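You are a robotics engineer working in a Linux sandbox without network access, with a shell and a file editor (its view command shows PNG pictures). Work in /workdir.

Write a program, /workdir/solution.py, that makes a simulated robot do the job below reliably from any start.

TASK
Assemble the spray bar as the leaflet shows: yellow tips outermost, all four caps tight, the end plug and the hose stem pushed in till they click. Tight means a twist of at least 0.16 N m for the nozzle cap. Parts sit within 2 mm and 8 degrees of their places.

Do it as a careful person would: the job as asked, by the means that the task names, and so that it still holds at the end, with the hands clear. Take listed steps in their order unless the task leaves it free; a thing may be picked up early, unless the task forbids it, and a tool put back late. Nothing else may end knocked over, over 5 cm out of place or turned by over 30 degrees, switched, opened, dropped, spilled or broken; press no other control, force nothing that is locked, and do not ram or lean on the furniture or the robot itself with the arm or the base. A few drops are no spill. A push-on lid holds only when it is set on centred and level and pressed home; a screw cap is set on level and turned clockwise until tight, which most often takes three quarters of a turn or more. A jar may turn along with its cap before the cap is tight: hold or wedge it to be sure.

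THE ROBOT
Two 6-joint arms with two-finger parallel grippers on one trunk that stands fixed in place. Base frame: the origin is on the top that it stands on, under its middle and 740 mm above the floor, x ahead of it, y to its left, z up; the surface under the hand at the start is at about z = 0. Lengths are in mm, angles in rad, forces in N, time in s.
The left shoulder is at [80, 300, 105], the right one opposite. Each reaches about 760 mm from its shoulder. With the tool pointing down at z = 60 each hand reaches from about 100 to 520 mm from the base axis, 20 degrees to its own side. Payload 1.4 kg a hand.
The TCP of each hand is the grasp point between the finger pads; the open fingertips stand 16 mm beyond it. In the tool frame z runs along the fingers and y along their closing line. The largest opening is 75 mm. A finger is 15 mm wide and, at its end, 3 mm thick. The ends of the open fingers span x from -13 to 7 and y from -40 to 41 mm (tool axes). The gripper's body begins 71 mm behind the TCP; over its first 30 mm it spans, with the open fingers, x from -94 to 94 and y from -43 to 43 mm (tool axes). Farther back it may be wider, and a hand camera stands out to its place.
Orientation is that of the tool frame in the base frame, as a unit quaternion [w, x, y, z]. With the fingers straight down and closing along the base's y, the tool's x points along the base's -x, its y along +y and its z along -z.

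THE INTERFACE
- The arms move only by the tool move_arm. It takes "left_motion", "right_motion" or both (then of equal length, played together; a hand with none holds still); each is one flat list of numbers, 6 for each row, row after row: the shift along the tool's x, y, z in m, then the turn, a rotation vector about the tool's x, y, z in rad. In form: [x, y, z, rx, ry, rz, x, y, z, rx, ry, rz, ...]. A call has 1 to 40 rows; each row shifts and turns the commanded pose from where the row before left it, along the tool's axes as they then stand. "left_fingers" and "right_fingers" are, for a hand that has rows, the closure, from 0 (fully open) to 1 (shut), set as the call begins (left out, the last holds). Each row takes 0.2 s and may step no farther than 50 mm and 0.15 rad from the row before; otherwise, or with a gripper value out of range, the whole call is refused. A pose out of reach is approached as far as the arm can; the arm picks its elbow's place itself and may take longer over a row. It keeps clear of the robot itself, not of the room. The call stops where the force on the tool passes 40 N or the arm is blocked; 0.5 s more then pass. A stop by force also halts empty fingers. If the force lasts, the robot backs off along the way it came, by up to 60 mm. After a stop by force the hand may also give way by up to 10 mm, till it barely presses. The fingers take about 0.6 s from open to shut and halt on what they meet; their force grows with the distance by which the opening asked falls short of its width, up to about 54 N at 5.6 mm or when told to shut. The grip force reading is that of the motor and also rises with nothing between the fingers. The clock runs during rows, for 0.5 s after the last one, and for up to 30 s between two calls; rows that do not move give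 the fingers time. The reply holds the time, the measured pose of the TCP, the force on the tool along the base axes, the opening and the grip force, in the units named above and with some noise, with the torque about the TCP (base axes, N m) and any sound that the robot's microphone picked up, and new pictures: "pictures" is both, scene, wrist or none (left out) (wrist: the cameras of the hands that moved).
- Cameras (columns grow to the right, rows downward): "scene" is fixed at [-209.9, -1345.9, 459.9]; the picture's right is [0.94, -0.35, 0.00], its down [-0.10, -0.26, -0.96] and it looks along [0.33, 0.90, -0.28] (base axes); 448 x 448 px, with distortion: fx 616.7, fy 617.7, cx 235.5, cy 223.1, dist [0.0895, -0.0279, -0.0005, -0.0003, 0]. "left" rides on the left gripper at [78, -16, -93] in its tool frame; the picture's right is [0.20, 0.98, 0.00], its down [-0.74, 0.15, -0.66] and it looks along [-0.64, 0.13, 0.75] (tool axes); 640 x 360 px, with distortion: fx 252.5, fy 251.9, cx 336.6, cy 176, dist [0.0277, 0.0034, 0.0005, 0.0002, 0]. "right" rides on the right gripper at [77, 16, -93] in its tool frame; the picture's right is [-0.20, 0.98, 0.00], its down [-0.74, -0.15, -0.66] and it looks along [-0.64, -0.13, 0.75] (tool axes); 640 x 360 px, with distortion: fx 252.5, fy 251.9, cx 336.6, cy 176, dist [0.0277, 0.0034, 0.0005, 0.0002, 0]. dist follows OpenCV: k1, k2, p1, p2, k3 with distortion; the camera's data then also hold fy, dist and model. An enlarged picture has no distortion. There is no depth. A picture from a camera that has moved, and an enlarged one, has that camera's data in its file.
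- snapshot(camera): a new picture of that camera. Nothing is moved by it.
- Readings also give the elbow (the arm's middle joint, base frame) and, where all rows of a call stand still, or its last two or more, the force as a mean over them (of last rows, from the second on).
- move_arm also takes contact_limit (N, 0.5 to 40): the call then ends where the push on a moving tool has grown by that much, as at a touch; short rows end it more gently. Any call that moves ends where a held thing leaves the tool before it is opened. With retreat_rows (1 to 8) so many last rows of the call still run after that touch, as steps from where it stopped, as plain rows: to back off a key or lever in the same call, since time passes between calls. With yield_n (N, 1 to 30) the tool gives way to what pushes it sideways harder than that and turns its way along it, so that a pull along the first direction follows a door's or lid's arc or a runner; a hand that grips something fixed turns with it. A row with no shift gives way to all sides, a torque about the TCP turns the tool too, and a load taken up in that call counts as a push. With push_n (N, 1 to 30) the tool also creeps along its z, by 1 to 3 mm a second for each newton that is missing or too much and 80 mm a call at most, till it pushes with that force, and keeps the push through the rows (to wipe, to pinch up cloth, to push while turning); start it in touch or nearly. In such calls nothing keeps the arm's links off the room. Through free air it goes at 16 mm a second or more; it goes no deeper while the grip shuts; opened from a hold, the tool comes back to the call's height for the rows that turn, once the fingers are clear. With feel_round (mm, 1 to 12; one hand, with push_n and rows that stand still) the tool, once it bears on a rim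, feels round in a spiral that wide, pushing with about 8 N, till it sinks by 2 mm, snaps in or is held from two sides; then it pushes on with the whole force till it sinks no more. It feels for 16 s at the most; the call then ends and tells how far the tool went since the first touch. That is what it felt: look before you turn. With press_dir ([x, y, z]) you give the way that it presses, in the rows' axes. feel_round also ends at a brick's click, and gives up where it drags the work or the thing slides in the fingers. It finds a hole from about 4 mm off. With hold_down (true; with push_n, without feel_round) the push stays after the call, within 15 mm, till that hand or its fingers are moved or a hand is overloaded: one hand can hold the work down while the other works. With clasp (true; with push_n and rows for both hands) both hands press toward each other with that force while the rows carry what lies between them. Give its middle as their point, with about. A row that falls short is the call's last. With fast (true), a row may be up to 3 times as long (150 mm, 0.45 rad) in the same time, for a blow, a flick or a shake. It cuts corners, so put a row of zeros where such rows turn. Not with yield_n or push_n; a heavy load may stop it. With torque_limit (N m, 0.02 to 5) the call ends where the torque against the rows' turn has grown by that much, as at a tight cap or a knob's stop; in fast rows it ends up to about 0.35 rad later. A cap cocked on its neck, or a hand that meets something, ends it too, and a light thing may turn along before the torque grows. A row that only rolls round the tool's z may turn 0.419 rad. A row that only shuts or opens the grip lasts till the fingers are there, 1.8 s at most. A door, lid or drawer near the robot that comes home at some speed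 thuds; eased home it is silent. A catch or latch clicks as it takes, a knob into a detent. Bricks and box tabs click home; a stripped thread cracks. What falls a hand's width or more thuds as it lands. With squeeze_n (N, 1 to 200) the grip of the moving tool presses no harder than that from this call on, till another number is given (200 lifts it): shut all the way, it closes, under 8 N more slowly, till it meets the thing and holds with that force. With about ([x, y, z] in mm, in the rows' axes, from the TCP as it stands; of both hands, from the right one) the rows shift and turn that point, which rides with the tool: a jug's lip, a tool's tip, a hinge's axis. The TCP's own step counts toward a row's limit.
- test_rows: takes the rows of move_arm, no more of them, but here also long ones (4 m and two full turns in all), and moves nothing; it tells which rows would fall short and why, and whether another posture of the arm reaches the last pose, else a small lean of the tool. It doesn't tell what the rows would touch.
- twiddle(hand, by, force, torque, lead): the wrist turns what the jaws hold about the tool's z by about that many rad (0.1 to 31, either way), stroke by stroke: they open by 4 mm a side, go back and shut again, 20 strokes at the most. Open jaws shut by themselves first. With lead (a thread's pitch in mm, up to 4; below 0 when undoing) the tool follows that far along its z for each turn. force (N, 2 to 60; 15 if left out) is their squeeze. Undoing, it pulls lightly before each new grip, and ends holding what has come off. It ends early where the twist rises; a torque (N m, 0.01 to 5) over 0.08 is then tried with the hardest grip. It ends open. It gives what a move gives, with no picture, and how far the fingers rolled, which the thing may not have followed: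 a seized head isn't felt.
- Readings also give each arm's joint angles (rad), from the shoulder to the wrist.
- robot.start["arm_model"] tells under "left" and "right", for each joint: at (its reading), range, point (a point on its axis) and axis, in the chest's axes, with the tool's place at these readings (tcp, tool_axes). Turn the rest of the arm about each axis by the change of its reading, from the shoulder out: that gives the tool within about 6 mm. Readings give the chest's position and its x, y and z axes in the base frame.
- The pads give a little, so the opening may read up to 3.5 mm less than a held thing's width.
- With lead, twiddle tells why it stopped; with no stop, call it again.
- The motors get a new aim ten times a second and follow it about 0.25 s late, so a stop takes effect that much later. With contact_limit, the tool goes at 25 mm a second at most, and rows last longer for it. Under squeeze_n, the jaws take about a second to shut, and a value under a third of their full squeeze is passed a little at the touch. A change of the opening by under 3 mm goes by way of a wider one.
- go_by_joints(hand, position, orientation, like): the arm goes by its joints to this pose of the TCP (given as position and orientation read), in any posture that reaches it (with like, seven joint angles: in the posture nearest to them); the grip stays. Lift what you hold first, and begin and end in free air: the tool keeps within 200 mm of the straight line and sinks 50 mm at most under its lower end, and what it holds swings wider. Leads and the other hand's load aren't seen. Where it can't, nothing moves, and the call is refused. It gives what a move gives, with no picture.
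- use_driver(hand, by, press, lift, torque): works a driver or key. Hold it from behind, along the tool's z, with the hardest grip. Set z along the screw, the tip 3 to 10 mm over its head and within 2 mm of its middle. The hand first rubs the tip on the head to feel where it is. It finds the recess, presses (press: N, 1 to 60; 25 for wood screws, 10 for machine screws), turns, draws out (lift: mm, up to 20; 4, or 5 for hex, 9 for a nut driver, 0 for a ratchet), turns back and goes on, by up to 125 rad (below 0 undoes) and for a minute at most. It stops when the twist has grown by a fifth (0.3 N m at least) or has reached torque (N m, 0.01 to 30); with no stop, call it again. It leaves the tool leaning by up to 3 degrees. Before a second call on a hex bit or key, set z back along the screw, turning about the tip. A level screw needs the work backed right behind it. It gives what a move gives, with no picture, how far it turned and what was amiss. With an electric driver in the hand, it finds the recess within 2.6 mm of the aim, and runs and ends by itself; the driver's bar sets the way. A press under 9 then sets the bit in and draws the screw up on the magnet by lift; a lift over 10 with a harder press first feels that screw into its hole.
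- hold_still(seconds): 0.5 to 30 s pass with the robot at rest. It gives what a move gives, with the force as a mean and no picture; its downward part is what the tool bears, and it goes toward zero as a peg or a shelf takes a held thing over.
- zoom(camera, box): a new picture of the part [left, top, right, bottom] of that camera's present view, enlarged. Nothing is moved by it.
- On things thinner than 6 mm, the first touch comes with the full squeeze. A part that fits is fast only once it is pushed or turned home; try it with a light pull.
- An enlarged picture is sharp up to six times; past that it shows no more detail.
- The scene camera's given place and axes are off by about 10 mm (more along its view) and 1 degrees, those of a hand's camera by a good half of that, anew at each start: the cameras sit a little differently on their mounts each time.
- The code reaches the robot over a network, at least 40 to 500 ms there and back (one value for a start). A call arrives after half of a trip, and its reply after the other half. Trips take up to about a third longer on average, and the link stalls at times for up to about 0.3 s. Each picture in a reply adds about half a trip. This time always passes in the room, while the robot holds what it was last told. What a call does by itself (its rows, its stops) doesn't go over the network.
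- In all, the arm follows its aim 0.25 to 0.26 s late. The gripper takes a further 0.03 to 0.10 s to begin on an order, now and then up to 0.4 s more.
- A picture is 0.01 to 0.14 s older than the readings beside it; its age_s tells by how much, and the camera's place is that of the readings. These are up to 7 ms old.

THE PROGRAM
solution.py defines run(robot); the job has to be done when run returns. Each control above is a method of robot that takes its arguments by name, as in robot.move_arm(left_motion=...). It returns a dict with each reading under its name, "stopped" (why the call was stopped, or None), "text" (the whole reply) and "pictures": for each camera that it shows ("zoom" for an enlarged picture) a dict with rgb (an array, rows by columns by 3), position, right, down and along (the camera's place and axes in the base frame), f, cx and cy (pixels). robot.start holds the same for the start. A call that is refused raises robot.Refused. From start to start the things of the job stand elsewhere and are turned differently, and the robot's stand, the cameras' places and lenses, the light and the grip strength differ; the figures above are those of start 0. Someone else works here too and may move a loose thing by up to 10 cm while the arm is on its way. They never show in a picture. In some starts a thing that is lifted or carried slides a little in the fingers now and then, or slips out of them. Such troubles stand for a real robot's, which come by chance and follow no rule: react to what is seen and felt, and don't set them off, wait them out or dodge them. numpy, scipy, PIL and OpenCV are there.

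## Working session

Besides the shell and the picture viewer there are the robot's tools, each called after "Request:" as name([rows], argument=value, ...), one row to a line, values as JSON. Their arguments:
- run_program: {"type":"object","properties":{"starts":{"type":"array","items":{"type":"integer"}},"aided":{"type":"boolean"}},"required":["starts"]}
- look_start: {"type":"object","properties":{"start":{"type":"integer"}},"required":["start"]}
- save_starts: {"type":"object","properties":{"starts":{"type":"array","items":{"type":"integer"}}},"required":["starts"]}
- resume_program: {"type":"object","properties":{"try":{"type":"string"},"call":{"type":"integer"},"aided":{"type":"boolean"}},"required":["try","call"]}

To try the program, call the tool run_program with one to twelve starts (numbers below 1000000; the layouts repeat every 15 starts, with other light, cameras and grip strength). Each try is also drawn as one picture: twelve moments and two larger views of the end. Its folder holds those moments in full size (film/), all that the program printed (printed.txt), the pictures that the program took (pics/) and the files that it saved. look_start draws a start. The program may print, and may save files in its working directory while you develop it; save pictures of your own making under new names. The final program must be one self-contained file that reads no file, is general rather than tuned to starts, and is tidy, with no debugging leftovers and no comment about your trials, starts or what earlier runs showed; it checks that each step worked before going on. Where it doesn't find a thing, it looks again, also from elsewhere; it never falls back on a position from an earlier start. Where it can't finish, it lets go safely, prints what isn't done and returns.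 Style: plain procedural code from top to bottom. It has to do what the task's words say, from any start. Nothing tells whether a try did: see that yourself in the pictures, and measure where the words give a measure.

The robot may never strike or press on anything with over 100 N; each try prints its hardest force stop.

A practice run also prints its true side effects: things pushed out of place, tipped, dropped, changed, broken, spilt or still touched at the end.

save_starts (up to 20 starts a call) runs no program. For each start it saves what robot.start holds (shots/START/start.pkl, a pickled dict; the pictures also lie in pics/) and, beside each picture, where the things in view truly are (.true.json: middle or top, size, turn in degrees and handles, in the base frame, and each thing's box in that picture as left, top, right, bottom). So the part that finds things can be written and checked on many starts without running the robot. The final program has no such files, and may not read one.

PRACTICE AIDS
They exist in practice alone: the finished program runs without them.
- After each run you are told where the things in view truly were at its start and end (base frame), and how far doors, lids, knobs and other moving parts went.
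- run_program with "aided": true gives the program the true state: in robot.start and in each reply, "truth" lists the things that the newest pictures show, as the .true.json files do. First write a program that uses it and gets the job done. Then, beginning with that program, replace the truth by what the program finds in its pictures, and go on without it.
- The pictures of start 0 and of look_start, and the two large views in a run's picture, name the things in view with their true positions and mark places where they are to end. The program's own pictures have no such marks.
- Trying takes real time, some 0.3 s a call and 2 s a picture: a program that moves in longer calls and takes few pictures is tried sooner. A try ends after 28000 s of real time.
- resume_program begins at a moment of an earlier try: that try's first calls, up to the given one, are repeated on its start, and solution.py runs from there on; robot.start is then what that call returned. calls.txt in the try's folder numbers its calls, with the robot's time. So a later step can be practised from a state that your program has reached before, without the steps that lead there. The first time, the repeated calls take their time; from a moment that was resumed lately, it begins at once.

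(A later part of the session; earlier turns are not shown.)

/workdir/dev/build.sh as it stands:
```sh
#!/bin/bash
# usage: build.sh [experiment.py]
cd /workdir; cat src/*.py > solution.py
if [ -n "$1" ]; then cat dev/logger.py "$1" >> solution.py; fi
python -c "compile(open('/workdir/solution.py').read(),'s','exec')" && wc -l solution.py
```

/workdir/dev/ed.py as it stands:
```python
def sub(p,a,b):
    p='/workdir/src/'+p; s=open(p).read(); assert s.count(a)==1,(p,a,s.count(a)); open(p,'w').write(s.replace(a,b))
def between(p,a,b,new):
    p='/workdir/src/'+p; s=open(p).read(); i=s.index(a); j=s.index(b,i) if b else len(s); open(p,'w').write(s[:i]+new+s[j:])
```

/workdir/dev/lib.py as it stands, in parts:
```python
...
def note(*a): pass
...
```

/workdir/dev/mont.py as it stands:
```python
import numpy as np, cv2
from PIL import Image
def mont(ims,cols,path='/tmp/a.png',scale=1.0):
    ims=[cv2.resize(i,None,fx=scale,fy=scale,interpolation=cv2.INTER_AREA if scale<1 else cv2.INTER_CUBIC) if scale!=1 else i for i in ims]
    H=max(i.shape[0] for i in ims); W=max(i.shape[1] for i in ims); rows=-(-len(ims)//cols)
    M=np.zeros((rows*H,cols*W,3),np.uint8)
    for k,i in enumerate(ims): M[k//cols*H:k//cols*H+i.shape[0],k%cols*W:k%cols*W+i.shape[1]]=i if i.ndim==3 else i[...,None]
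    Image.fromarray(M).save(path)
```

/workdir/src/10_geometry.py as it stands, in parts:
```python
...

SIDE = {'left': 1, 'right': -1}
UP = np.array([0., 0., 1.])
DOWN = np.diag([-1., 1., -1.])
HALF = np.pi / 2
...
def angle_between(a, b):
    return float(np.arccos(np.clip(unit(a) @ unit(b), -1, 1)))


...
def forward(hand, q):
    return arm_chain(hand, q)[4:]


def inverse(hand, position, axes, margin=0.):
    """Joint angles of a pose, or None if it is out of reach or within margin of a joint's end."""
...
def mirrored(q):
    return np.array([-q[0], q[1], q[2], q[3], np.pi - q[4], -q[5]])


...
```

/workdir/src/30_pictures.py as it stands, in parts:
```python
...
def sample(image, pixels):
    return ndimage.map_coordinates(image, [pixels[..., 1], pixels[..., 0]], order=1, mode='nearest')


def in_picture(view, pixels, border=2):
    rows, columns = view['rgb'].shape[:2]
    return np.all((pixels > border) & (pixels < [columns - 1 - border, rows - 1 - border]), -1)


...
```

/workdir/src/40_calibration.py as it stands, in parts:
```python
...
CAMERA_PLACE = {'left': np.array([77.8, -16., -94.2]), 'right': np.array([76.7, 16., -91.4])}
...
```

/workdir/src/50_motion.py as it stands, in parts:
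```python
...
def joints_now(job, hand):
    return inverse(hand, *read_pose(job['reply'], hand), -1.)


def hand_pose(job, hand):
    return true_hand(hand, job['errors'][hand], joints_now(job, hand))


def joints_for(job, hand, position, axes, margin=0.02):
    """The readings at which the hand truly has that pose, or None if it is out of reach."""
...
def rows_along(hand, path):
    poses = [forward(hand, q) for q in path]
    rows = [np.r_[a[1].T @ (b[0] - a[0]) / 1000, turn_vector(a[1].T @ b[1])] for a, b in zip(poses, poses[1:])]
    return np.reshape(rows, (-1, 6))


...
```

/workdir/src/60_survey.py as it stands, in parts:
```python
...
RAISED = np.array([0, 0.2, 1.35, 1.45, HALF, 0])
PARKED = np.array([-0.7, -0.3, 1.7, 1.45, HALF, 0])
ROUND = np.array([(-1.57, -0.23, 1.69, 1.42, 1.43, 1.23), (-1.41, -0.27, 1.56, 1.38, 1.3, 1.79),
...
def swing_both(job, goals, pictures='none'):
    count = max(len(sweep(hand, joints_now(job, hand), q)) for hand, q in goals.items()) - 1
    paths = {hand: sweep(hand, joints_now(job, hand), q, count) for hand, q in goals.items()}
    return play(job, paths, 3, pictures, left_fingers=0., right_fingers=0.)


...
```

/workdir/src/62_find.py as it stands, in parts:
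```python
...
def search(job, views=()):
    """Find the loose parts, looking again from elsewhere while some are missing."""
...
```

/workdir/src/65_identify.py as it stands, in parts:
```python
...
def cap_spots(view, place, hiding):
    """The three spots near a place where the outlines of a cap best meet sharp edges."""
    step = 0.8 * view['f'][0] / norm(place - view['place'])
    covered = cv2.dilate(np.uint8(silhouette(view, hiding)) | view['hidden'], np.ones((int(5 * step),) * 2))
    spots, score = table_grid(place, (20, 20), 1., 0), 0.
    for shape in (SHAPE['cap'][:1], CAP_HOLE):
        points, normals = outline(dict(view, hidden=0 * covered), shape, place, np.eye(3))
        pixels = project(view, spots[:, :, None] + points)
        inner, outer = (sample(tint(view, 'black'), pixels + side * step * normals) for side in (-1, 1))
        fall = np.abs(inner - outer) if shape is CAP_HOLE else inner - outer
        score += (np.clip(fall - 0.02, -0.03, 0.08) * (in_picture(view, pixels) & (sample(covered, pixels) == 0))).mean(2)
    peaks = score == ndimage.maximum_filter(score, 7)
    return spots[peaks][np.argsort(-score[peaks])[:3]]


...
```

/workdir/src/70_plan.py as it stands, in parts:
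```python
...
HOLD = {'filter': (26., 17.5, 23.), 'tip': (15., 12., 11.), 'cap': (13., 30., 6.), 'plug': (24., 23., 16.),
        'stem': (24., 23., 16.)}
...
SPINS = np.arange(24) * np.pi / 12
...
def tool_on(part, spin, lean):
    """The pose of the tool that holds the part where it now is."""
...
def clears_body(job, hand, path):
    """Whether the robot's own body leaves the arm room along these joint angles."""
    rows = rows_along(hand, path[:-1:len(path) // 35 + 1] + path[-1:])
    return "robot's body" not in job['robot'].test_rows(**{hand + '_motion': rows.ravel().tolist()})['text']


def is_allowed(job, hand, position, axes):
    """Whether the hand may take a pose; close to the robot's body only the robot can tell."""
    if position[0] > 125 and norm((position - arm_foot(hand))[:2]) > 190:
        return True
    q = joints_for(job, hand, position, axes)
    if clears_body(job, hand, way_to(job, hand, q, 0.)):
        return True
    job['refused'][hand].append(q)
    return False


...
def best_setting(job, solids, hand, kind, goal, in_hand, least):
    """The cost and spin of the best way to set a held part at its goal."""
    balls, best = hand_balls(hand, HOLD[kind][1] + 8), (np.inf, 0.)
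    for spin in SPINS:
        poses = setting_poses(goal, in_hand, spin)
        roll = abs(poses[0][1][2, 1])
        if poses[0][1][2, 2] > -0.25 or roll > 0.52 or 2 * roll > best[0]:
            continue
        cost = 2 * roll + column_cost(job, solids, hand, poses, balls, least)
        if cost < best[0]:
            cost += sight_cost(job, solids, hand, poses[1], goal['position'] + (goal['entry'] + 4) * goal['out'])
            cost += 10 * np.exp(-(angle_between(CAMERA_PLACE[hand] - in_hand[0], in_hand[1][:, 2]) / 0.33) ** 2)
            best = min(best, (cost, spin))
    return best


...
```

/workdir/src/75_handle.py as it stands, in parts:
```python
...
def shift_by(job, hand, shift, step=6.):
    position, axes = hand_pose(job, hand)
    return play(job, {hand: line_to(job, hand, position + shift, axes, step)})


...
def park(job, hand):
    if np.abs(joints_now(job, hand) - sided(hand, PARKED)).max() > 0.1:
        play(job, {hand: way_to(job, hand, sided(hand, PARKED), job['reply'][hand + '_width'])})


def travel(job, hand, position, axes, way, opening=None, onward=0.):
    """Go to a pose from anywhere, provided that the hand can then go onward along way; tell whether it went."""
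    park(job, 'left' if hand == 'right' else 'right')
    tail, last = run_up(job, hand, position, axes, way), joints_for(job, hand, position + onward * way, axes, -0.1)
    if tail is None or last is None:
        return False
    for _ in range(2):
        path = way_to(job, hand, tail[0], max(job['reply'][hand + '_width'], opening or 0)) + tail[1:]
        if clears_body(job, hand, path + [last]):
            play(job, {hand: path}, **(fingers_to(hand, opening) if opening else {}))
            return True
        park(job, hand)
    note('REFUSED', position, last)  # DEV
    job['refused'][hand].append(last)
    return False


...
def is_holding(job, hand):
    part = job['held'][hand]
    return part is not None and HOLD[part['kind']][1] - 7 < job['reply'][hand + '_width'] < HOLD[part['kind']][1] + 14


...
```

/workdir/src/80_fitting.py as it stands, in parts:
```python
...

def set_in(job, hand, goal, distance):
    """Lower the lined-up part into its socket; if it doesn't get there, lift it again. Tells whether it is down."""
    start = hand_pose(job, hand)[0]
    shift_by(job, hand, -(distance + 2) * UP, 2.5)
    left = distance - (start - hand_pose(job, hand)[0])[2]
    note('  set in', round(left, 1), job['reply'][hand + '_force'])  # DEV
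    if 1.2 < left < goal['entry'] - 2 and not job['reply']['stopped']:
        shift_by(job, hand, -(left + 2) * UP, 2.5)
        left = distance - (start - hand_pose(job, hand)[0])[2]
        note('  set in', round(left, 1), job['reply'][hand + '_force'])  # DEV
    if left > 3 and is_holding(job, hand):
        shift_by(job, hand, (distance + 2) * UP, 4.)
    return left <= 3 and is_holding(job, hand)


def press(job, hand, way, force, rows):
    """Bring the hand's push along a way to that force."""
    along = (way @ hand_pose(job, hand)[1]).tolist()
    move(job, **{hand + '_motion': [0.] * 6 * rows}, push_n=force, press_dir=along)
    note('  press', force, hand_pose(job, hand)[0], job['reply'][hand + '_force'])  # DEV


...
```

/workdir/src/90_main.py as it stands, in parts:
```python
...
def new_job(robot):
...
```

```bash
cd /workdir && cat > /tmp/p.py <<'EOF'
exec(open('dev/ed.py').read())
between('80_fitting.py','def set_in(','def press(','''def set_in(job, hand, goal, distance):
    """Lower the lined-up part into its socket; if it doesn't get there, lift it again. Tells whether it is down."""
    seat, left = hand_pose(job, hand)[0][2] - distance, distance
    for _ in range(4):
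        shift_by(job, hand, -(left + 2) * UP, 2.5)
        before, left = left, hand_pose(job, hand)[0][2] - seat
        note('  set in', round(left, 1), job['reply'][hand + '_force'])  # DEV
        if not 1.2 < left < min(goal['entry'] - 2, before - 0.7) or job['reply']['stopped']:
            break
    if left > 3 and is_holding(job, hand):
        shift_by(job, hand, (distance + 2) * UP, 4.)
    return left <= 3 and is_holding(job, hand)


''')
sub('70_plan.py','''            cost += 10 * np.exp(-(angle_between(CAMERA_PLACE[hand] - in_hand[0], in_hand[1][:, 2]) / 0.33) ** 2)
''','''            cost += 10 * np.exp(-(angle_between(CAMERA_PLACE[hand] - in_hand[0], in_hand[1][:, 2]) / 0.33) ** 2)
            cost += 4 * (goal['place'] is not None and HOLD[kind][1] < 20 and in_hand[1][0, 2] > 0.7)
''')
sub('70_plan.py','''    """The cost and spin of the best way to set a held part at its goal."""''','''    """The cost and spin of the best way to set a held part at its goal.

    It is hard to line up a part that the camera sees end-on, or whose goal shows only between narrow fingers."""''')
sub('70_plan.py','''    """Whether the robot's own body leaves the arm room along these joint angles."""''','''    """Whether the robot's body and its other arm leave this arm room along these joint angles."""''')
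sub('70_plan.py','''"robot's body" not in''',"""'would meet' not in""")
sub('70_plan.py','''    q = joints_for(job, hand, position, axes)
    if clears_body''','''    park(job, OTHER[hand])
    q = joints_for(job, hand, position, axes)
    if clears_body''')
sub('75_handle.py',"park(job, 'left' if hand == 'right' else 'right')","park(job, OTHER[hand])")
sub('10_geometry.py',"SIDE = {'left': 1, 'right': -1}\n","SIDE = {'left': 1, 'right': -1}\nOTHER = {'left': 'right', 'right': 'left'}\n")
sub('65_identify.py','''        score += (np.clip(fall - 0.02, -0.03, 0.08) * (in_picture(view, pixels) & (sample(covered, pixels) == 0))).mean(2)
''','''        free = in_picture(view, pixels) & (sample(covered, pixels) == 0)
        score += (np.clip(fall - 0.02, -0.03, 0.08) * free).sum(2) / max(len(points), 1)
''')
EOF
python /tmp/p.py; cat > /tmp/e.py <<'EOF'
def run(robot):
    job=new_job(robot); hand='right'; out=[]
    for parked in (PARKED,[-0.7,0.2,1.35,1.45,HALF,0],[-1.3,0.2,1.35,1.45,HALF,0],[0.,0.2,1.35,1.45,HALF,0],[-1.3,-0.3,1.7,1.45,HALF,0]):
        swing_both(job,{'left':mirrored(np.array(parked)),'right':RAISED}); q0=joints_now(job,hand)
        part=dict(kind='cap',position=np.array([37.,161,0]),axes=np.eye(3)); print(parked)
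        for lean in (-0.2,0,0.15,0.3,0.45,0.6):
            line=''
            for spin in SPINS:
                p,R=tool_on(part,spin,lean); q=inverse(hand,p,R,0.0); qa=inverse(hand,p+[0,0,45],R,0.0)
                if q is None or qa is None: line+='  . '; continue
                mid=np.r_[qa[0]-0.4,0.2,1.35,1.45,HALF,qa[5]]
                path=list(np.linspace(q0,mid,7))+list(np.linspace(mid,qa,6))[1:]+[q]
                t=robot.test_rows(**{hand+'_motion':rows_along(hand,path).ravel().tolist()})['text']
                import re
                line+=' ok ' if 'every row' in t else '%s%2s '%('B' if 'body' in t else 'A' if 'other arm' in t else '?',re.search(r'\(row (\d+):',t).group(1))
            print('%5.2f'%lean,line)
EOF
dev/build.sh /tmp/e.py
```

```text
2114 solution.py
```

Request:
run_program(starts=[21], aided=true)

```text
start 21: the program ran to its end; ended at 97 s after 340 calls; force stops 0; side effects: none; picture: runs/022_start21/film.png
truly, at the start (base frame, mm): tip filter middle [419.0, -106.0, 15.0], turned 148.0 degrees; spray tip middle [204.0, -364.0, 11.0], turned 69.0 degrees; tip filter middle [150.0, 107.0, 15.0], turned 124.0 degrees; spray tip middle [406.0, 121.0, 11.0], turned -1.0 degrees; tip filter middle [460.0, 37.0, 15.0], turned -18.0 degrees; spray tip middle [277.0, -23.0, 11.0], turned -126.0 degrees; tip filter middle [111.0, 33.0, 15.0], turned 120.0 degrees; spray tip middle [128.0, -116.0, 11.0], turned -129.0 degrees; nozzle cap middle [418.0, 232.0, 11.0], turned -88.0 degrees; nozzle cap middle [37.0, 161.0, 11.0], turned -170.0 degrees; nozzle cap middle [271.0, -237.0, 11.0], turned -6.0 degrees; nozzle cap middle [126.0, -47.0, 11.0], turned -26.0 degrees; end plug middle [480.0, 319.0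, 10.0], turned -128.0 degrees; hose stem middle [449.0, -228.0, 10.0], turned 169.0 degrees; spray bar leaflet middle [595.0, 68.0, 133.0], turned -91.0 degrees; clogged screen middle [410.0, -640.0, 25.0], turned -90.0 degrees
truly, at the end (base frame, mm): tip filter middle [419.0, -106.0, 15.0], turned 148.0 degrees; tip filter middle [150.0, 107.0, 15.0], turned 124.0 degrees; spray tip middle [406.0, 121.0, 11.0], turned -1.0 degrees; tip filter middle [460.0, 37.0, 15.0], turned -18.0 degrees; spray tip middle [277.0, -23.0, 11.0], turned -126.0 degrees; tip filter middle [111.0, 33.0, 15.0], turned 120.0 degrees; spray tip middle [128.0, -116.0, 11.0], turned -129.0 degrees; nozzle cap middle [418.0, 232.0, 11.0], turned -88.0 degrees; nozzle cap middle [37.0, 161.0, 11.0], turned -170.0 degrees; nozzle cap middle [271.0, -237.0, 11.0], turned -6.0 degrees; nozzle cap middle [126.0, -47.0, 11.0], turned -26.0 degrees; end plug middle [480.0, 319.0, 10.0], turned -128.0 degrees; hose stem middle [449.0, -228.0, 10.0], turned 169.0 degrees; clogged screen middle [410.0, -640.0, 25.0], turned -90.0 degrees; blue ring nut middle [320.0, -640.0, 9.0], turned -90.0 degrees; spray bar leaflet middle [595.0, 68.0, 133.0], turned -91.0 degrees
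 B11   .   .   .   .   .   .   .   .   . B11 B11 B11 B11   .   .   .   .   .   .   .   . B11 
 0.15 B11 B11 B12 B12 B12  ok B12 B12 B11 B11 B11 B11 B11 B11 B11   .   .   .   .   .   .   .   . B11 
 0.30 B11 B11 B12 B12  ok  ok  ok B12 B11 B11 B11 B11 B11   .   .   .   .   .   .   .   .   .   .   . 
 0.45 B11 B11 B12  ok B10 B11 B12 B12 B11 B11 B11 B11 B11   .   .   .   .   .   .   .   .   .   .   . 
 0.60   . B11 B12 B 8 B 9 B10 B11  ok B11 B11 B11 B11 B11   .   .   .   .   .   .   .   .   .   .   . 
[-1.3, 0.2, 1.35, 1.45, 1.5707963267948966, 0]
-0.20 B11   .   .   .   .   .   .   .   .   .   .   . B11 B11  ok   .   .   .   .   .   .   . B11 B11 
 0.00 B11 B11   .   .   .   .   .   .   .   .   . B11 B11 B11  ok   .   .   .   .   .   .   .   . B11 
 0.15 B11 B11 B12 B12 B12  ok B12 B12 B12 B11 B11 B11 B11 B11 B12   .   .   .   .   .   .   .   . B11 
 0.30 B11 B11 B12 B12  ok  ok  ok B12 B12 B11 B11 B11 B11   .   .   .   .   .   .   .   .   .   .   . 
 0.45 B11 B11 B12  ok B10 B11 B12 B12 B12 B11 B11 B11 B11   .   .   .   .   .   .   .   .   .   .   . 
 0.60   . B11 B12 B 8 B 9 B10 B11  ok B12 B11 B11 B11 B11   .   .   .   .   .   .   .   .   .   .   . 
[0.0, 0.2, 1.35, 1.45, 1.5707963267948966, 0]
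-0.20 B11   .   .   .   .   .   .   .   .   .   .   . B11 B11  ok   .   .   .   .   .   .   . B11 B11 
 0.00 B11 B11   .   .   .   .   .   .   .   .   . B11 B11 B11  ok   .   .   .   .   .   .   .   . B11 
 0.15 B11 B11 B12 B12 B12  ok A12 A12 B12 B11 B11 B11 B11 B11 B12   .   .   .   .   .   .   .   . B11 
 0.30 B11 B11 B12 B12  ok  ok  ok B12 B12 B11 B11 B11 B11   .   .   .   .   .   .   .   .   .   .   . 
 0.45 B11 B12 B12  ok  ok B11 B12 B12 B12 B11 B11 B11 B11   .   .   .   .   .   .   .   .   .   .   . 
 0.60   . B12 B12 B 9 B 9 B10 B11  ok B12 B11 B11 B11 B11   .   .   .   .   .   .   .   .   .   .   . 
[-1.3, -0.3, 1.7, 1.45, 1.5707963267948966, 0]
-0.20 B11   .   .   .   .   .   .   .   .   .   .   . A 9 B11 B11   .   .   .   .   .   .   . B11 B11 
 0.00 A11 A11   .   .   .   .   .   .   .   .   . A 9 A 9 A10 A10   .   .   .   .   .   .   .   . A11 
 0.15 A10 A10 A10 A10 A10 A10 A10 A10 A10 A10 A10 A10 A10 A10 A10   .   .   .   .   .   .   .   . A10 
 0.30 A10 A10 A10 A10 A10 A10 A10 A10 A10 A10 A10 A10 A10   .   .   .   .   .   .   .   .   .   .   . 
 0.45 A 9 A10 A10  ok  ok B11 B12 B12 B11 B11 A11 A11 A11   .   .   .   .   .   .   .   .   .   .   . 
 0.60   . B11 B12 B 9 B 9 B10 B11  ok B12 B11 B11 B11 B11   .   .   .   .   .   .   .   .   .   .   .
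```

```bash
cd /workdir && head -14 runs/022_start21/printed.txt; cat > /tmp/p.py <<'EOF'
exec(open('dev/ed.py').read())
sub('60_survey.py',"PARKED = np.array([-0.7, -0.3, 1.7, 1.45, HALF, 0])","PARKED = np.array([-0.9, 0.15, 1.35, 1.45, HALF, 0])")
EOF
python /tmp/p.py; python - <<'EOF'
exec(open('/workdir/dev/lib.py').read())
print(forward('right',PARKED), forward('right',np.array([-0.7,-0.3,1.7,1.45,HALF,0]))[0])
EOF
dev/build.sh dev/full.py
```

```text
[-0.7 -0.3  1.7  1.4  1.6  0. ]
-0.20 B11   .   .   .   .   .   .   .   .   .   .   . A10 B11 B11   .   .   .   .   .   .   . B11 B11 
 0.00 B11 A11   .   .   .   .   .   .   .   .   . A10 A10 A10 B11   .   .   .   .   .   .   .   . B11 
 0.15 A11 A11 A11 A11 A11 A11 A10 A10 A10 A10 A10 A10 A10 A10 A11   .   .   .   .   .   .   .   . A11 
 0.30 A11 A11 A11 A11 A11 A11 A11 A11 A11 A11 A11 A11 A11   .   .   .   .   .   .   .   .   .   .   . 
 0.45 A10 A11 B12 B12  ok B11 B12 B12 B11 B11 B11 B11 B11   .   .   .   .   .   .   .   .   .   .   . 
 0.60   . B11 B12 B 9 B 9 B10 B11  ok B12 B11 B11 B11 B11   .   .   .   .   .   .   .   .   .   .   . 
[-0.7, 0.2, 1.35, 1.45, 1.5707963267948966, 0]
-0.20 B11   .   .   .   .   .   .   .   .   .   .   . B11 B11  ok   .   .   .   .   .   .   . B11 B11 
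 0.00 B11 B11   .   .   .   .   .   .   .   .   . B11 B11 B11 B11   .   .   .   .   .   .   .   . B11 
 0.15 B11 B11 B12 B12 B12  ok B12 B12 B11 B11 B11 B11 B11 B11 B11   .   .   .   .   .   .   .   . B11 
 0.30 B11 B11 B12 B12  ok  ok  ok B12 B11 B11 B11 B11 B11   .   .   .   .   .   .   .   .   .   .   . 
 0.45 B11 B11 B12  ok B10 B11 B12 B12 B11 B11 B11 B11 B11   .   .   .   .   .   .   .   .   .   .   . 
 0.60   . B11 B12 B 8 B 9 B10 B11  ok B11 B11 B11 B11 B11   .   .   .   .   .   .   .   .   .   .   . 
(array([ 247.83, -536.7 ,  199.  ]), array([[-0.61,  0.78,  0.12],
       [ 0.77,  0.62, -0.15],
       [-0.19,  0.  , -0.98]])) [ 213.07 -428.93  215.24]
2099 solution.py
```

Request:
run_program(starts=[21,36,51,30,31,32,33,34,35,37,38,39], aided=true)

```text
start 21: the program ran to its end; ended at 1617 s after 751 calls; force stops 0; side effects: none; picture: runs/023_start21/film.png
truly, at the start (base frame, mm): tip filter middle [419.0, -106.0, 15.0], turned 148.0 degrees; spray tip middle [204.0, -364.0, 11.0], turned 69.0 degrees; tip filter middle [150.0, 107.0, 15.0], turned 124.0 degrees; spray tip middle [406.0, 121.0, 11.0], turned -1.0 degrees; tip filter middle [460.0, 37.0, 15.0], turned -18.0 degrees; spray tip middle [277.0, -23.0, 11.0], turned -126.0 degrees; tip filter middle [111.0, 33.0, 15.0], turned 120.0 degrees; spray tip middle [128.0, -116.0, 11.0], turned -129.0 degrees; nozzle cap middle [418.0, 232.0, 11.0], turned -88.0 degrees; nozzle cap middle [37.0, 161.0, 11.0], turned -170.0 degrees; nozzle cap middle [271.0, -237.0, 11.0], turned -6.0 degrees; nozzle cap middle [126.0, -47.0, 11.0], turned -26.0 degrees; end plug middle [480.0, 319.0, 10.0], turned -128.0 degrees; hose stem middle [449.0, -228.0, 10.0],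 turned 169.0 degrees; spray bar leaflet middle [595.0, 68.0, 133.0], turned -91.0 degrees; clogged screen middle [410.0, -640.0, 25.0], turned -90.0 degrees
truly, at the end (base frame, mm): tip filter middle [340.0, -77.0, 69.0], turned -168.0 degrees; spray tip middle [340.0, -77.0, 89.0], turned -111.0 degrees; tip filter middle [340.0, 157.0, 69.0], turned -101.0 degrees; spray tip middle [340.0, 79.0, 89.0], turned 53.0 degrees; tip filter middle [340.0, 1.0, 69.0], turned -6.0 degrees; spray tip middle [339.0, 1.0, 89.0], turned -7.0 degrees; spray tip middle [340.0, 158.0, 89.0], turned -9.0 degrees; nozzle cap middle [340.0, 157.0, 79.0], turned 105.0 degrees; nozzle cap middle [340.0, 79.0, 79.0], turned -83.0 degrees; nozzle cap middle [340.0, -77.0, 79.0], turned 91.0 degrees; nozzle cap middle [340.0, 1.0, 79.0], turned -150.0 degrees; end plug middle [340.0, 210.0, 40.0], turned 180.0 degrees; hose stem middle [340.0, -139.0, 40.0], turned 0.0 degrees; clear strainer dome middle [230.0, -660.0, 29.0], turned -90.0 degrees; blue ring nut middle [320.0, -640.0, 9.0], turned -90.0 degrees; clogged screen middle [410.0, -640.0, 25.0], turned -90.0 degrees
The spray bar is assembled.

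start 36: the program ran to its end; ended at 1360 s after 688 calls; force stops 0; side effects: none; picture: runs/023_start36/film.png
truly, at the start (base frame, mm): tip filter middle [419.0, -106.0, 15.0], turned 148.0 degrees; tip filter middle [150.0, 107.0, 15.0], turned 124.0 degrees; spray tip middle [406.0, 121.0, 11.0], turned -1.0 degrees; tip filter middle [460.0, 37.0, 15.0], turned -18.0 degrees; spray tip middle [277.0, -23.0, 11.0], turned -126.0 degrees; tip filter middle [111.0, 33.0, 15.0], turned 120.0 degrees; spray tip middle [128.0, -116.0, 11.0], turned -129.0 degrees; nozzle cap middle [418.0, 232.0, 11.0], turned -88.0 degrees; nozzle cap middle [37.0, 161.0, 11.0], turned -170.0 degrees; nozzle cap middle [271.0, -237.0, 11.0], turned -6.0 degrees; nozzle cap middle [126.0, -47.0, 11.0], turned -26.0 degrees; end plug middle [480.0, 319.0, 10.0], turned -128.0 degrees; hose stem middle [449.0, -228.0, 10.0], turned 169.0 degrees; spray bar leaflet middle [595.0, 68.0, 133.0], turned -91.0 degrees; clogged screen middle [410.0, -640.0, 25.0], turned -90.0 degrees
truly, at the end (base frame, mm): tip filter middle [340.0, -77.0, 69.0], turned -179.0 degrees; spray tip middle [340.0, -77.0, 89.0], turned -112.0 degrees; spray tip middle [340.0, 80.0, 89.0], turned 73.0 degrees; tip filter middle [340.0, 1.0, 69.0], turned -4.0 degrees; spray tip middle [340.0, 1.0, 89.0], turned -81.0 degrees; tip filter middle [340.0, 79.0, 69.0], turned 150.0 degrees; spray tip middle [340.0, 157.0, 89.0], turned -98.0 degrees; nozzle cap middle [340.0, 157.0, 79.0], turned 129.0 degrees; nozzle cap middle [340.0, 79.0, 79.0], turned -165.0 degrees; nozzle cap middle [340.0, -77.0, 79.0], turned 105.0 degrees; nozzle cap middle [340.0, 1.0, 79.0],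 turned -137.0 degrees; end plug middle [340.0, 210.0, 40.0], turned 180.0 degrees; hose stem middle [340.0, -139.0, 40.0], turned 177.0 degrees; clear strainer dome middle [230.0, -660.0, 29.0], turned -90.0 degrees; blue ring nut middle [320.0, -640.0, 9.0], turned -90.0 degrees; clogged screen middle [410.0, -640.0, 25.0], turned -90.0 degrees
The spray bar is assembled.

start 51: the program ran to its end; ended at 1171 s after 647 calls; force stops 0; side effects: none; picture: runs/023_start51/film.png
truly, at the start (base frame, mm): tip filter middle [419.0, -106.0, 15.0], turned 148.0 degrees; spray tip middle [204.0, -364.0, 11.0], turned 69.0 degrees; tip filter middle [150.0, 107.0, 15.0], turned 124.0 degrees; spray tip middle [406.0, 121.0, 11.0], turned -1.0 degrees; tip filter middle [460.0, 37.0, 15.0], turned -18.0 degrees; spray tip middle [277.0, -23.0, 11.0], turned -126.0 degrees; tip filter middle [111.0, 33.0, 15.0], turned 120.0 degrees; spray tip middle [128.0, -116.0, 11.0], turned -129.0 degrees; nozzle cap middle [418.0, 232.0, 11.0], turned -88.0 degrees; nozzle cap middle [37.0, 161.0, 11.0], turned -170.0 degrees; nozzle cap middle [271.0, -237.0, 11.0], turned -6.0 degrees; nozzle cap middle [126.0, -47.0, 11.0], turned -26.0 degrees; end plug middle [480.0, 319.0, 10.0], turned -128.0 degrees; hose stem middle [449.0, -228.0, 10.0], turned 169.0 degrees; spray bar leaflet middle [595.0, 68.0, 133.0], turned -91.0 degrees; clogged screen middle [410.0, -640.0, 25.0], turned -90.0 degrees
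truly, at the end (base frame, mm): tip filter middle [340.0, -77.0, 69.0], turned 180.0 degrees; spray tip middle [340.0, -77.0, 89.0], turned -123.0 degrees; tip filter middle [340.0, 157.0, 69.0], turned -101.0 degrees; spray tip middle [340.0, 79.0, 89.0], turned 29.0 degrees; tip filter middle [340.0, 1.0, 69.0], turned -4.0 degrees; spray tip middle [340.0, 1.0, 89.0], turned -22.0 degrees; tip filter middle [340.0, 79.0, 69.0], turned 151.0 degrees; spray tip middle [340.0, 158.0, 89.0], turned -54.0 degrees; nozzle cap middle [340.0, 157.0, 79.0], turned 91.0 degrees; nozzle cap middle [340.0, 79.0, 79.0], turned -60.0 degrees; nozzle cap middle [340.0, -77.0, 79.0], turned -43.0 degrees; nozzle cap middle [340.0, 1.0, 79.0], turned -150.0 degrees; end plug middle [340.0, 210.0, 40.0], turned 0.0 degrees; hose stem middle [340.0, -139.0, 40.0], turned 0.0 degrees; clear strainer dome middle [230.0, -660.0, 29.0], turned -90.0 degrees; blue ring nut middle [320.0, -640.0, 9.0], turned -90.0 degrees
The spray bar is assembled.

start 30: the program ran to its end; ended at 1354 s after 526 calls; force stops 0; side effects: none; picture: runs/023_start30/film.png
truly, at the start (base frame, mm): tip filter middle [416.0, 106.0, 15.0], turned 86.0 degrees; spray tip middle [258.0, -244.0, 8.0], turned 47.0 degrees; tip filter middle [301.0, -49.0, 15.0], turned -117.0 degrees; spray tip middle [276.0, -568.0, 11.0], turned 135.0 degrees; tip filter middle [432.0, -108.0, 15.0], turned -137.0 degrees; spray tip middle [368.0, -427.0, 11.0], turned 80.0 degrees; tip filter middle [275.0, 15.0, 15.0], turned 47.0 degrees; spray tip middle [259.0, -181.0, 11.0], turned 159.0 degrees; nozzle cap middle [301.0, 205.0, 11.0], turned 19.0 degrees; nozzle cap middle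 [119.0, -164.0, 11.0], turned 180.0 degrees; nozzle cap middle [163.0, -314.0, 11.0], turned 174.0 degrees; nozzle cap middle [180.0, -172.0, 11.0], turned 14.0 degrees; end plug middle [263.0, 126.0, 10.0], turned -76.0 degrees; hose stem middle [364.0, -552.0, 10.0], turned 170.0 degrees; spray bar leaflet middle [603.0, -139.0, 133.0], turned -86.0 degrees
truly, at the end (base frame, mm): spray tip middle [339.0, -327.0, 89.0], turned 178.0 degrees; spray tip middle [340.0, -249.0, 89.0], turned -89.0 degrees; spray tip middle [340.0, -93.0, 89.0], turned 159.0 degrees; nozzle cap middle [340.0, -93.0, 79.0], turned -61.0 degrees; nozzle cap middle [340.0, -171.0, 79.0], turned 124.0 degrees; nozzle cap middle [340.0, -327.0, 79.0], turned -146.0 degrees; nozzle cap middle [340.0, -249.0, 79.0], turned 15.0 degrees; end plug middle [340.0, -40.0, 40.0], turned 1.0 degrees; hose stem middle [340.0, -389.0, 40.0], turned 0.0 degrees; blue ring nut middle [320.0, -890.0, 9.0], turned -90.0 degrees; clear strainer dome middle [230.0, -910.0, 29.0], turned -90.0 degrees; clogged screen middle [410.0, -890.0, 25.0], turned -90.0 degrees
The spray bar is assembled.

start 31: the program ran to its end; ended at 1204 s after 508 calls; force stops 0; side effects: none; picture: runs/023_start31/film.png
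truly, at the start (base frame, mm): tip filter middle [73.0, 42.0, 15.0], turned 158.0 degrees; spray tip middle [197.0, -638.0, 11.0], turned 121.0 degrees; tip filter middle [148.0, -98.0, 15.0], turned 42.0 degrees; spray tip middle [119.0, -432.0, 11.0], turned 53.0 degrees; tip filter middle [167.0, -220.0, 15.0], turned 161.0 degrees; spray tip middle [435.0, -458.0, 11.0], turned -99.0 degrees; tip filter middle [137.0, 26.0, 15.0], turned 61.0 degrees; spray tip middle [148.0, -379.0, 11.0], turned 140.0 degrees; nozzle cap middle [264.0, -109.0, 11.0], turned 123.0 degrees; nozzle cap middle [420.0, -145.0, 11.0], turned -117.0 degrees; nozzle cap middle [433.0, -379.0, 11.0], turned -11.0 degrees; nozzle cap middle [396.0, -509.0, 11.0], turned 155.0 degrees; end plug middle [334.0, -21.0, 10.0], turned -111.0 degrees; hose stem middle [309.0, -577.0, 10.0], turned 139.0 degrees; spray bar leaflet middle [582.0, -248.0, 133.0], turned -88.0 degrees
truly, at the end (base frame, mm): spray tip middle [340.0, -377.0, 89.0], turned -178.0 degrees; spray tip middle [340.0, -221.0, 89.0], turned -98.0 degrees; spray tip middle [340.0, -299.0, 89.0], turned -158.0 degrees; spray tip middle [340.0, -143.0, 89.0], turned 155.0 degrees; nozzle cap middle [340.0, -143.0, 79.0], turned 180.0 degrees; nozzle cap middle [340.0, -221.0, 79.0], turned -60.0 degrees; nozzle cap middle [340.0, -299.0, 79.0], turned 0.0 degrees; nozzle cap middle [340.0, -377.0, 79.0], turned 136.0 degrees; end plug middle [340.0, -90.0, 40.0], turned 1.0 degrees; hose stem middle [340.0, -439.0, 40.0], turned 1.0 degrees; spray bar leaflet middle [582.0, -248.0, 133.0], turned -88.0 degrees
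The spray bar is assembled.

start 32: the program ran to its end; ended at 1228 s after 534 calls; force stops 0; side effects: none; picture: runs/023_start32/film.png
truly, at the start (base frame, mm): tip filter middle [286.0, 68.0, 15.0], turned 149.0 degrees; spray tip middle [338.0, -462.0, 11.0], turned 30.0 degrees; tip filter middle [167.0, -126.0, 15.0], turned 161.0 degrees; spray tip middle [151.0, -210.0, 11.0], turned -129.0 degrees; tip filter middle [368.0, 144.0, 15.0], turned -34.0 degrees; spray tip middle [138.0, -254.0, 11.0], turned -58.0 degrees; tip filter middle [270.0, -250.0, 15.0], turned -134.0 degrees; spray tip middle [280.0, -86.0, 11.0], turned -69.0 degrees; nozzle cap middle [71.0, -137.0, 11.0], turned -46.0 degrees; nozzle cap middle [275.0, -142.0, 11.0], turned 82.0 degrees; nozzle cap middle [269.0, -342.0, 11.0], turned 139.0 degrees; end plug middle [403.0, 8.0, 10.0], turned -105.0 degrees; hose stem middle [332.0, -389.0, 10.0], turned 118.0 degrees; spray bar leaflet middle [566.0, -284.0, 133.0], turned -86.0 degrees
truly, at the end (base frame, mm): tip filter middle [340.0, -121.0, 69.0], turned 163.0 degrees; spray tip middle [340.0, -277.0, 89.0], turned -179.0 degrees; tip filter middle [340.0, -199.0, 69.0], turned 14.0 degrees; spray tip middle [340.0, -121.0, 89.0], turned -23.0 degrees; tip filter middle [340.0, -43.0, 69.0], turned 170.0 degrees; spray tip middle [340.0, -199.0, 89.0], turned -133.0 degrees; spray tip middle [340.0, -43.0, 89.0], turned 79.0 degrees; nozzle cap middle [340.0, -121.0, 79.0], turned 155.0 degrees; nozzle cap middle [340.0, -43.0, 79.0], turned 120.0 degrees; nozzle cap middle [340.0, -277.0, 79.0], turned 58.0 degrees; nozzle cap middle [340.0, -199.0, 79.0], turned -149.0 degrees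; end plug middle [340.0, 10.0, 40.0], turned 180.0 degrees; hose stem middle [340.0, -339.0, 40.0], turned 1.0 degrees; clear strainer dome middle [230.0, -860.0, 29.0], turned -90.0 degrees; clogged screen middle [410.0, -840.0, 25.0], turned -90.0 degrees; spray bar leaflet middle [566.0, -284.0, 133.0], turned -86.0 degrees
The spray bar is assembled.

start 33: the program ran to its end; ended at 1169 s after 553 calls; force stops 0; side effects: none; picture: runs/023_start33/film.png
truly, at the start (base frame, mm): tip filter middle [307.0, 187.0, 15.0], turned -111.0 degrees; spray tip middle [155.0, 0.0, 11.0], turned 143.0 degrees; tip filter middle [366.0, 112.0, 15.0], turned -59.0 degrees; spray tip middle [277.0, -343.0, 11.0], turned 54.0 degrees; tip filter middle [434.0, -47.0, 15.0], turned -170.0 degrees; spray tip middle [417.0, -137.0, 11.0], turned -57.0 degrees; tip filter middle [7.0, 184.0, 15.0], turned 146.0 degrees; nozzle cap middle [399.0, 166.0, 11.0], turned 71.0 degrees; nozzle cap middle [149.0, 138.0, 11.0], turned 148.0 degrees; nozzle cap middle [423.0, -244.0, 11.0], turned -74.0 degrees; nozzle cap middle [282.0, -52.0, 11.0], turned -47.0 degrees; end plug middle [305.0, 105.0, 10.0], turned -119.0 degrees; hose stem middle [323.0, -269.0, 10.0], turned 178.0 degrees; spray bar leaflet middle [589.0, -100.0, 133.0], turned -90.0 degrees
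truly, at the end (base frame, mm): tip filter middle [340.0, 57.0, 69.0], turned -53.0 degrees; spray tip middle [341.0, 57.0, 89.0], turned -97.0 degrees; tip filter middle [340.0, -99.0, 69.0], turned 15.0 degrees; spray tip middle [340.0, -99.0, 89.0], turned 39.0 degrees; spray tip middle [340.0, -21.0, 89.0], turned -13.0 degrees; tip filter middle [340.0, -21.0, 69.0], turned 175.0 degrees; spray tip middle [340.0, -177.0, 89.0], turned -24.0 degrees; nozzle cap middle [340.0, 57.0, 79.0], turned 135.0 degrees; nozzle cap middle [340.0, -21.0, 79.0], turned 46.0 degrees; nozzle cap middle [340.0, -177.0, 79.0], turned -72.0 degrees; nozzle cap middle [340.0, -99.0, 79.0], turned 22.0 degrees; end plug middle [340.0, 110.0, 40.0], turned 180.0 degrees; hose stem middle [340.0, -239.0, 40.0], turned 119.0 degrees; clear strainer dome middle [230.0, -760.0, 29.0], turned -90.0 degrees; blue ring nut middle [320.0, -740.0, 9.0], turned -90.0 degrees; clogged screen middle [410.0, -740.0, 25.0], turned -90.0 degrees
The spray bar is assembled.

start 34: the program ran to its end; ended at 1282 s after 546 calls; force stops 0; side effects: none; picture: runs/023_start34/film.png
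truly, at the start (base frame, mm): spray tip middle [305.0, -327.0, 11.0], turned -24.0 degrees; spray tip middle [377.0, -441.0, 11.0], turned -117.0 degrees; tip filter middle [457.0, -209.0, 15.0], turned 18.0 degrees; spray tip middle [449.0, -25.0, 11.0], turned -124.0 degrees; spray tip middle [404.0, -28.0, 11.0], turned -78.0 degrees; nozzle cap middle [253.0, 241.0, 11.0], turned 157.0 degrees; nozzle cap middle [247.0, -432.0, 11.0], turned -81.0 degrees; nozzle cap middle [383.0, -297.0, 11.0], turned -55.0 degrees; end plug middle [382.0, 258.0, 10.0], turned -97.0 degrees; hose stem middle [434.0, -331.0, 10.0], turned 142.0 degrees; spray bar leaflet middle [595.0, -92.0, 133.0], turned -87.0 degrees
truly, at the end (base frame, mm): tip filter middle [340.0, -21.0, 69.0], turned 67.0 degrees; tip filter middle [340.0, 57.0, 69.0], turned -179.0 degrees; tip filter middle [340.0, -177.0, 69.0], turned -57.0 degrees; spray tip middle [340.0, -21.0, 89.0], turned 176.0 degrees; spray tip middle [340.0, 57.0, 89.0], turned -123.0 degrees; nozzle cap middle [340.0, 57.0, 79.0], turned 150.0 degrees; nozzle cap middle [340.0, -21.0, 79.0], turned -120.0 degrees; nozzle cap middle [340.0, -99.0, 79.0], turned 30.0 degrees; end plug middle [340.0, 110.0, 40.0], turned 180.0 degrees; hose stem middle [340.0, -239.0, 40.0], turned 1.0 degrees; clear strainer dome middle [230.0, -760.0, 29.0], turned -90.0 degrees; blue ring nut middle [320.0, -740.0, 9.0], turned -90.0 degrees; clogged screen middle [410.0, -740.0, 25.0], turned -90.0 degrees
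The spray bar is assembled.

start 35: the program ran to its end; ended at 1129 s after 494 calls; force stops 0; side effects: none; picture: runs/023_start35/film.png
truly, at the start (base frame, mm): tip filter middle [283.0, -178.0, 15.0], turned 16.0 degrees; spray tip middle [466.0, -374.0, 11.0], turned 168.0 degrees; tip filter middle [301.0, 173.0, 15.0], turned -90.0 degrees; spray tip middle [188.0, -450.0, 11.0], turned 45.0 degrees; tip filter middle [142.0, 15.0, 15.0], turned -43.0 degrees; spray tip middle [75.0, -456.0, 11.0], turned 68.0 degrees; tip filter middle [160.0, -29.0, 15.0], turned 101.0 degrees; spray tip middle [421.0, -500.0, 11.0], turned -72.0 degrees; nozzle cap middle [234.0, 248.0, 11.0], turned -126.0 degrees; nozzle cap middle [452.0, -49.0, 11.0], turned 178.0 degrees; nozzle cap middle [379.0, -430.0, 11.0], turned -93.0 degrees; nozzle cap middle [440.0, -126.0, 11.0], turned 109.0 degrees; end plug middle [464.0, 121.0, 10.0], turned -116.0 degrees; hose stem middle [290.0, -477.0, 10.0], turned 118.0 degrees; spray bar leaflet middle [606.0, -246.0, 133.0], turned -88.0 degrees
truly, at the end (base frame, mm): tip filter middle [340.0, -277.0, 69.0], turned -118.0 degrees; spray tip middle [340.0, -43.0, 89.0], turned -147.0 degrees; tip filter middle [340.0, -43.0, 69.0], turned -104.0 degrees; spray tip middle [340.0, -121.0, 89.0], turned 135.0 degrees; tip filter middle [340.0, -121.0, 69.0], turned -133.0 degrees; spray tip middle [340.0, -199.0, 89.0], turned -111.0 degrees; tip filter middle [340.0, -199.0, 69.0], turned -51.0 degrees; spray tip middle [340.0, -277.0, 89.0], turned -57.0 degrees; nozzle cap middle [340.0, -43.0, 79.0], turned 137.0 degrees; nozzle cap middle [340.0, -121.0, 79.0], turned -120.0 degrees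; nozzle cap middle [340.0, -277.0, 79.0], turned 27.0 degrees; nozzle cap middle [340.0, -199.0, 79.0], turned -149.0 degrees; end plug middle [340.0, 10.0, 40.0], turned 180.0 degrees; hose stem middle [340.0, -339.0, 40.0], turned 179.0 degrees; clear strainer dome middle [230.0, -860.0, 29.0], turned -90.0 degrees; clogged screen middle [410.0, -840.0, 25.0], turned -90.0 degrees
The spray bar is assembled.

start 37: the program ran to its end; ended at 1212 s after 546 calls; force stops 0; side effects: none; picture: runs/023_start37/film.png
truly, at the start (base frame, mm): tip filter middle [463.0, -80.0, 15.0], turned -7.0 degrees; spray tip middle [430.0, -232.0, 11.0], turned 43.0 degrees; tip filter middle [274.0, -59.0, 15.0], turned -130.0 degrees; spray tip middle [248.0, 107.0, 11.0], turned 116.0 degrees; tip filter middle [127.0, -110.0, 15.0], turned -11.0 degrees; spray tip middle [293.0, -123.0, 11.0], turned -55.0 degrees; tip filter middle [122.0, 49.0, 15.0], turned -163.0 degrees; spray tip middle [61.0, -151.0, 11.0], turned 108.0 degrees; nozzle cap middle [462.0, 285.0, 11.0], turned -74.0 degrees; nozzle cap middle [163.0, -37.0, 11.0], turned 130.0 degrees; nozzle cap middle [510.0, -412.0, 11.0], turned 69.0 degrees; end plug middle [242.0, 258.0, 10.0], turned -88.0 degrees; hose stem middle [510.0, -279.0, 10.0], turned 162.0 degrees; spray bar leaflet middle [610.0, -17.0, 133.0], turned -92.0 degrees
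truly, at the end (base frame, mm): tip filter middle [340.0, -21.0, 69.0], turned -36.0 degrees; spray tip middle [340.0, -177.0, 89.0], turned -150.0 degrees; tip filter middle [340.0, -177.0, 69.0], turned 143.0 degrees; spray tip middle [340.0, -21.0, 89.0], turned -139.0 degrees; tip filter middle [340.0, -99.0, 69.0], turned -25.0 degrees; spray tip middle [340.0, -99.0, 89.0], turned 64.0 degrees; tip filter middle [340.0, 57.0, 69.0], turned -131.0 degrees; spray tip middle [340.0, 57.0, 89.0], turned 47.0 degrees; nozzle cap middle [340.0, 57.0, 79.0], turned -97.0 degrees; nozzle cap middle [340.0, -21.0, 79.0], turned -15.0 degrees; nozzle cap middle [340.0, -99.0, 79.0], turned 33.0 degrees; nozzle cap middle [340.0, -177.0, 79.0], turned 89.0 degrees; end plug middle [340.0, 110.0, 40.0], turned 179.0 degrees; hose stem middle [340.0, -239.0, 40.0], turned 180.0 degrees; clear strainer dome middle [230.0, -760.0, 29.0], turned -90.0 degrees; blue ring nut middle [320.0, -740.0, 9.0], turned -90.0 degrees
The spray bar is assembled.

start 38: the program ran to its end; ended at 2540 s after 2693 calls; force stops 0; side effects: none; picture: runs/023_start38/film.png
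truly, at the start (base frame, mm): tip filter middle [184.0, -193.0, 7.0], turned 115.0 degrees; tip filter middle [382.0, 28.0, 15.0], turned 156.0 degrees; spray tip middle [135.0, -60.0, 11.0], turned -100.0 degrees; tip filter middle [278.0, -143.0, 15.0], turned -84.0 degrees; spray tip middle [415.0, -98.0, 11.0], turned 131.0 degrees; tip filter middle [380.0, -352.0, 15.0], turned 16.0 degrees; spray tip middle [405.0, -230.0, 11.0], turned -157.0 degrees; nozzle cap middle [520.0, 98.0, 11.0], turned -179.0 degrees; nozzle cap middle [287.0, -13.0, 11.0], turned -161.0 degrees; nozzle cap middle [348.0, -463.0, 11.0], turned 77.0 degrees; nozzle cap middle [45.0, -450.0, 11.0], turned 123.0 degrees; end plug middle [268.0, 127.0, 10.0], turned -92.0 degrees; spray bar leaflet middle [581.0, -223.0, 133.0], turned -96.0 degrees
truly, at the end (base frame, mm): tip filter middle [340.0, -249.0, 69.0], turned -84.0 degrees; spray tip middle [100.0, -402.0, 9.0], turned 70.0 degrees; tip filter middle [340.0, -93.0, 69.0], turned 171.0 degrees; spray tip middle [135.0, -60.0, 11.0], turned -100.0 degrees; tip filter middle [340.0, -171.0, 69.0], turned -160.0 degrees; spray tip middle [415.0, -98.0, 11.0], turned 131.0 degrees; tip filter middle [340.0, -327.0, 69.0], turned 120.0 degrees; spray tip middle [340.0, -92.0, 89.0], turned -127.0 degrees; nozzle cap middle [520.0, 98.0, 11.0], turned -179.0 degrees; nozzle cap middle [287.0, -13.0, 11.0], turned -161.0 degrees; nozzle cap middle [348.0, -463.0, 11.0], turned 77.0 degrees; nozzle cap middle [45.0, -450.0, 11.0], turned 123.0 degrees; end plug middle [268.0, 127.0, 10.0], turned -92.0 degrees; hose stem middle [292.0, -549.0, 10.0], turned 166.0 degrees; clear strainer dome middle [230.0, -910.0, 29.0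], turned -90.0 degrees; clogged screen middle [410.0, -890.0, 25.0], turned -90.0 degrees
Not done: yellow tip at 0; red tip at 1; red tip at 2; black cap at 0; black cap at 1; black cap at 2; black cap at 3; orange plug at orange; blue stem at blue

start 39: the program ran to its end; ended at 1341 s after 607 calls; force stops 0; side effects: none; picture: runs/023_start39/film.png
truly, at the start (base frame, mm): spray tip middle [311.0, -222.0, 11.0], turned -155.0 degrees; tip filter middle [278.0, 49.0, 15.0], turned -75.0 degrees; spray tip middle [291.0, 114.0, 11.0], turned 89.0 degrees; tip filter middle [117.0, -112.0, 15.0], turned 105.0 degrees; tip filter middle [417.0, 165.0, 15.0], turned 38.0 degrees; spray tip middle [379.0, -335.0, 11.0], turned -128.0 degrees; nozzle cap middle [216.0, 242.0, 11.0], turned 22.0 degrees; nozzle cap middle [395.0, 112.0, 11.0], turned 81.0 degrees; nozzle cap middle [115.0, -39.0, 11.0], turned -108.0 degrees; end plug middle [303.0, 192.0, 10.0], turned -124.0 degrees; hose stem middle [360.0, -251.0, 10.0], turned 119.0 degrees; spray bar leaflet middle [595.0, 48.0, 133.0], turned -87.0 degrees
truly, at the end (base frame, mm): spray tip middle [340.0, 58.0, 89.0], turned -156.0 degrees; tip filter middle [340.0, -99.0, 69.0], turned 150.0 degrees; spray tip middle [341.0, -21.0, 89.0], turned -16.0 degrees; tip filter middle [340.0, -177.0, 69.0], turned 15.0 degrees; spray tip middle [340.0, -99.0, 89.0], turned 47.0 degrees; spray tip middle [340.0, -177.0, 89.0], turned 22.0 degrees; nozzle cap middle [340.0, 57.0, 79.0], turned -112.0 degrees; nozzle cap middle [340.0, -21.0, 79.0], turned 139.0 degrees; nozzle cap middle [340.0, -177.0, 79.0], turned -149.0 degrees; nozzle cap middle [340.0, -99.0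, 79.0], turned -139.0 degrees; end plug middle [340.0, 110.0, 40.0], turned 180.0 degrees; hose stem middle [340.0, -239.0, 40.0], turned 180.0 degrees; clear strainer dome middle [230.0, -760.0, 29.0], turned -90.0 degrees; blue ring nut middle [320.0, -740.0, 9.0], turned -90.0 degrees; clogged screen middle [410.0, -740.0, 25.0], turned -90.0 degrees
The spray bar is assembled.
```

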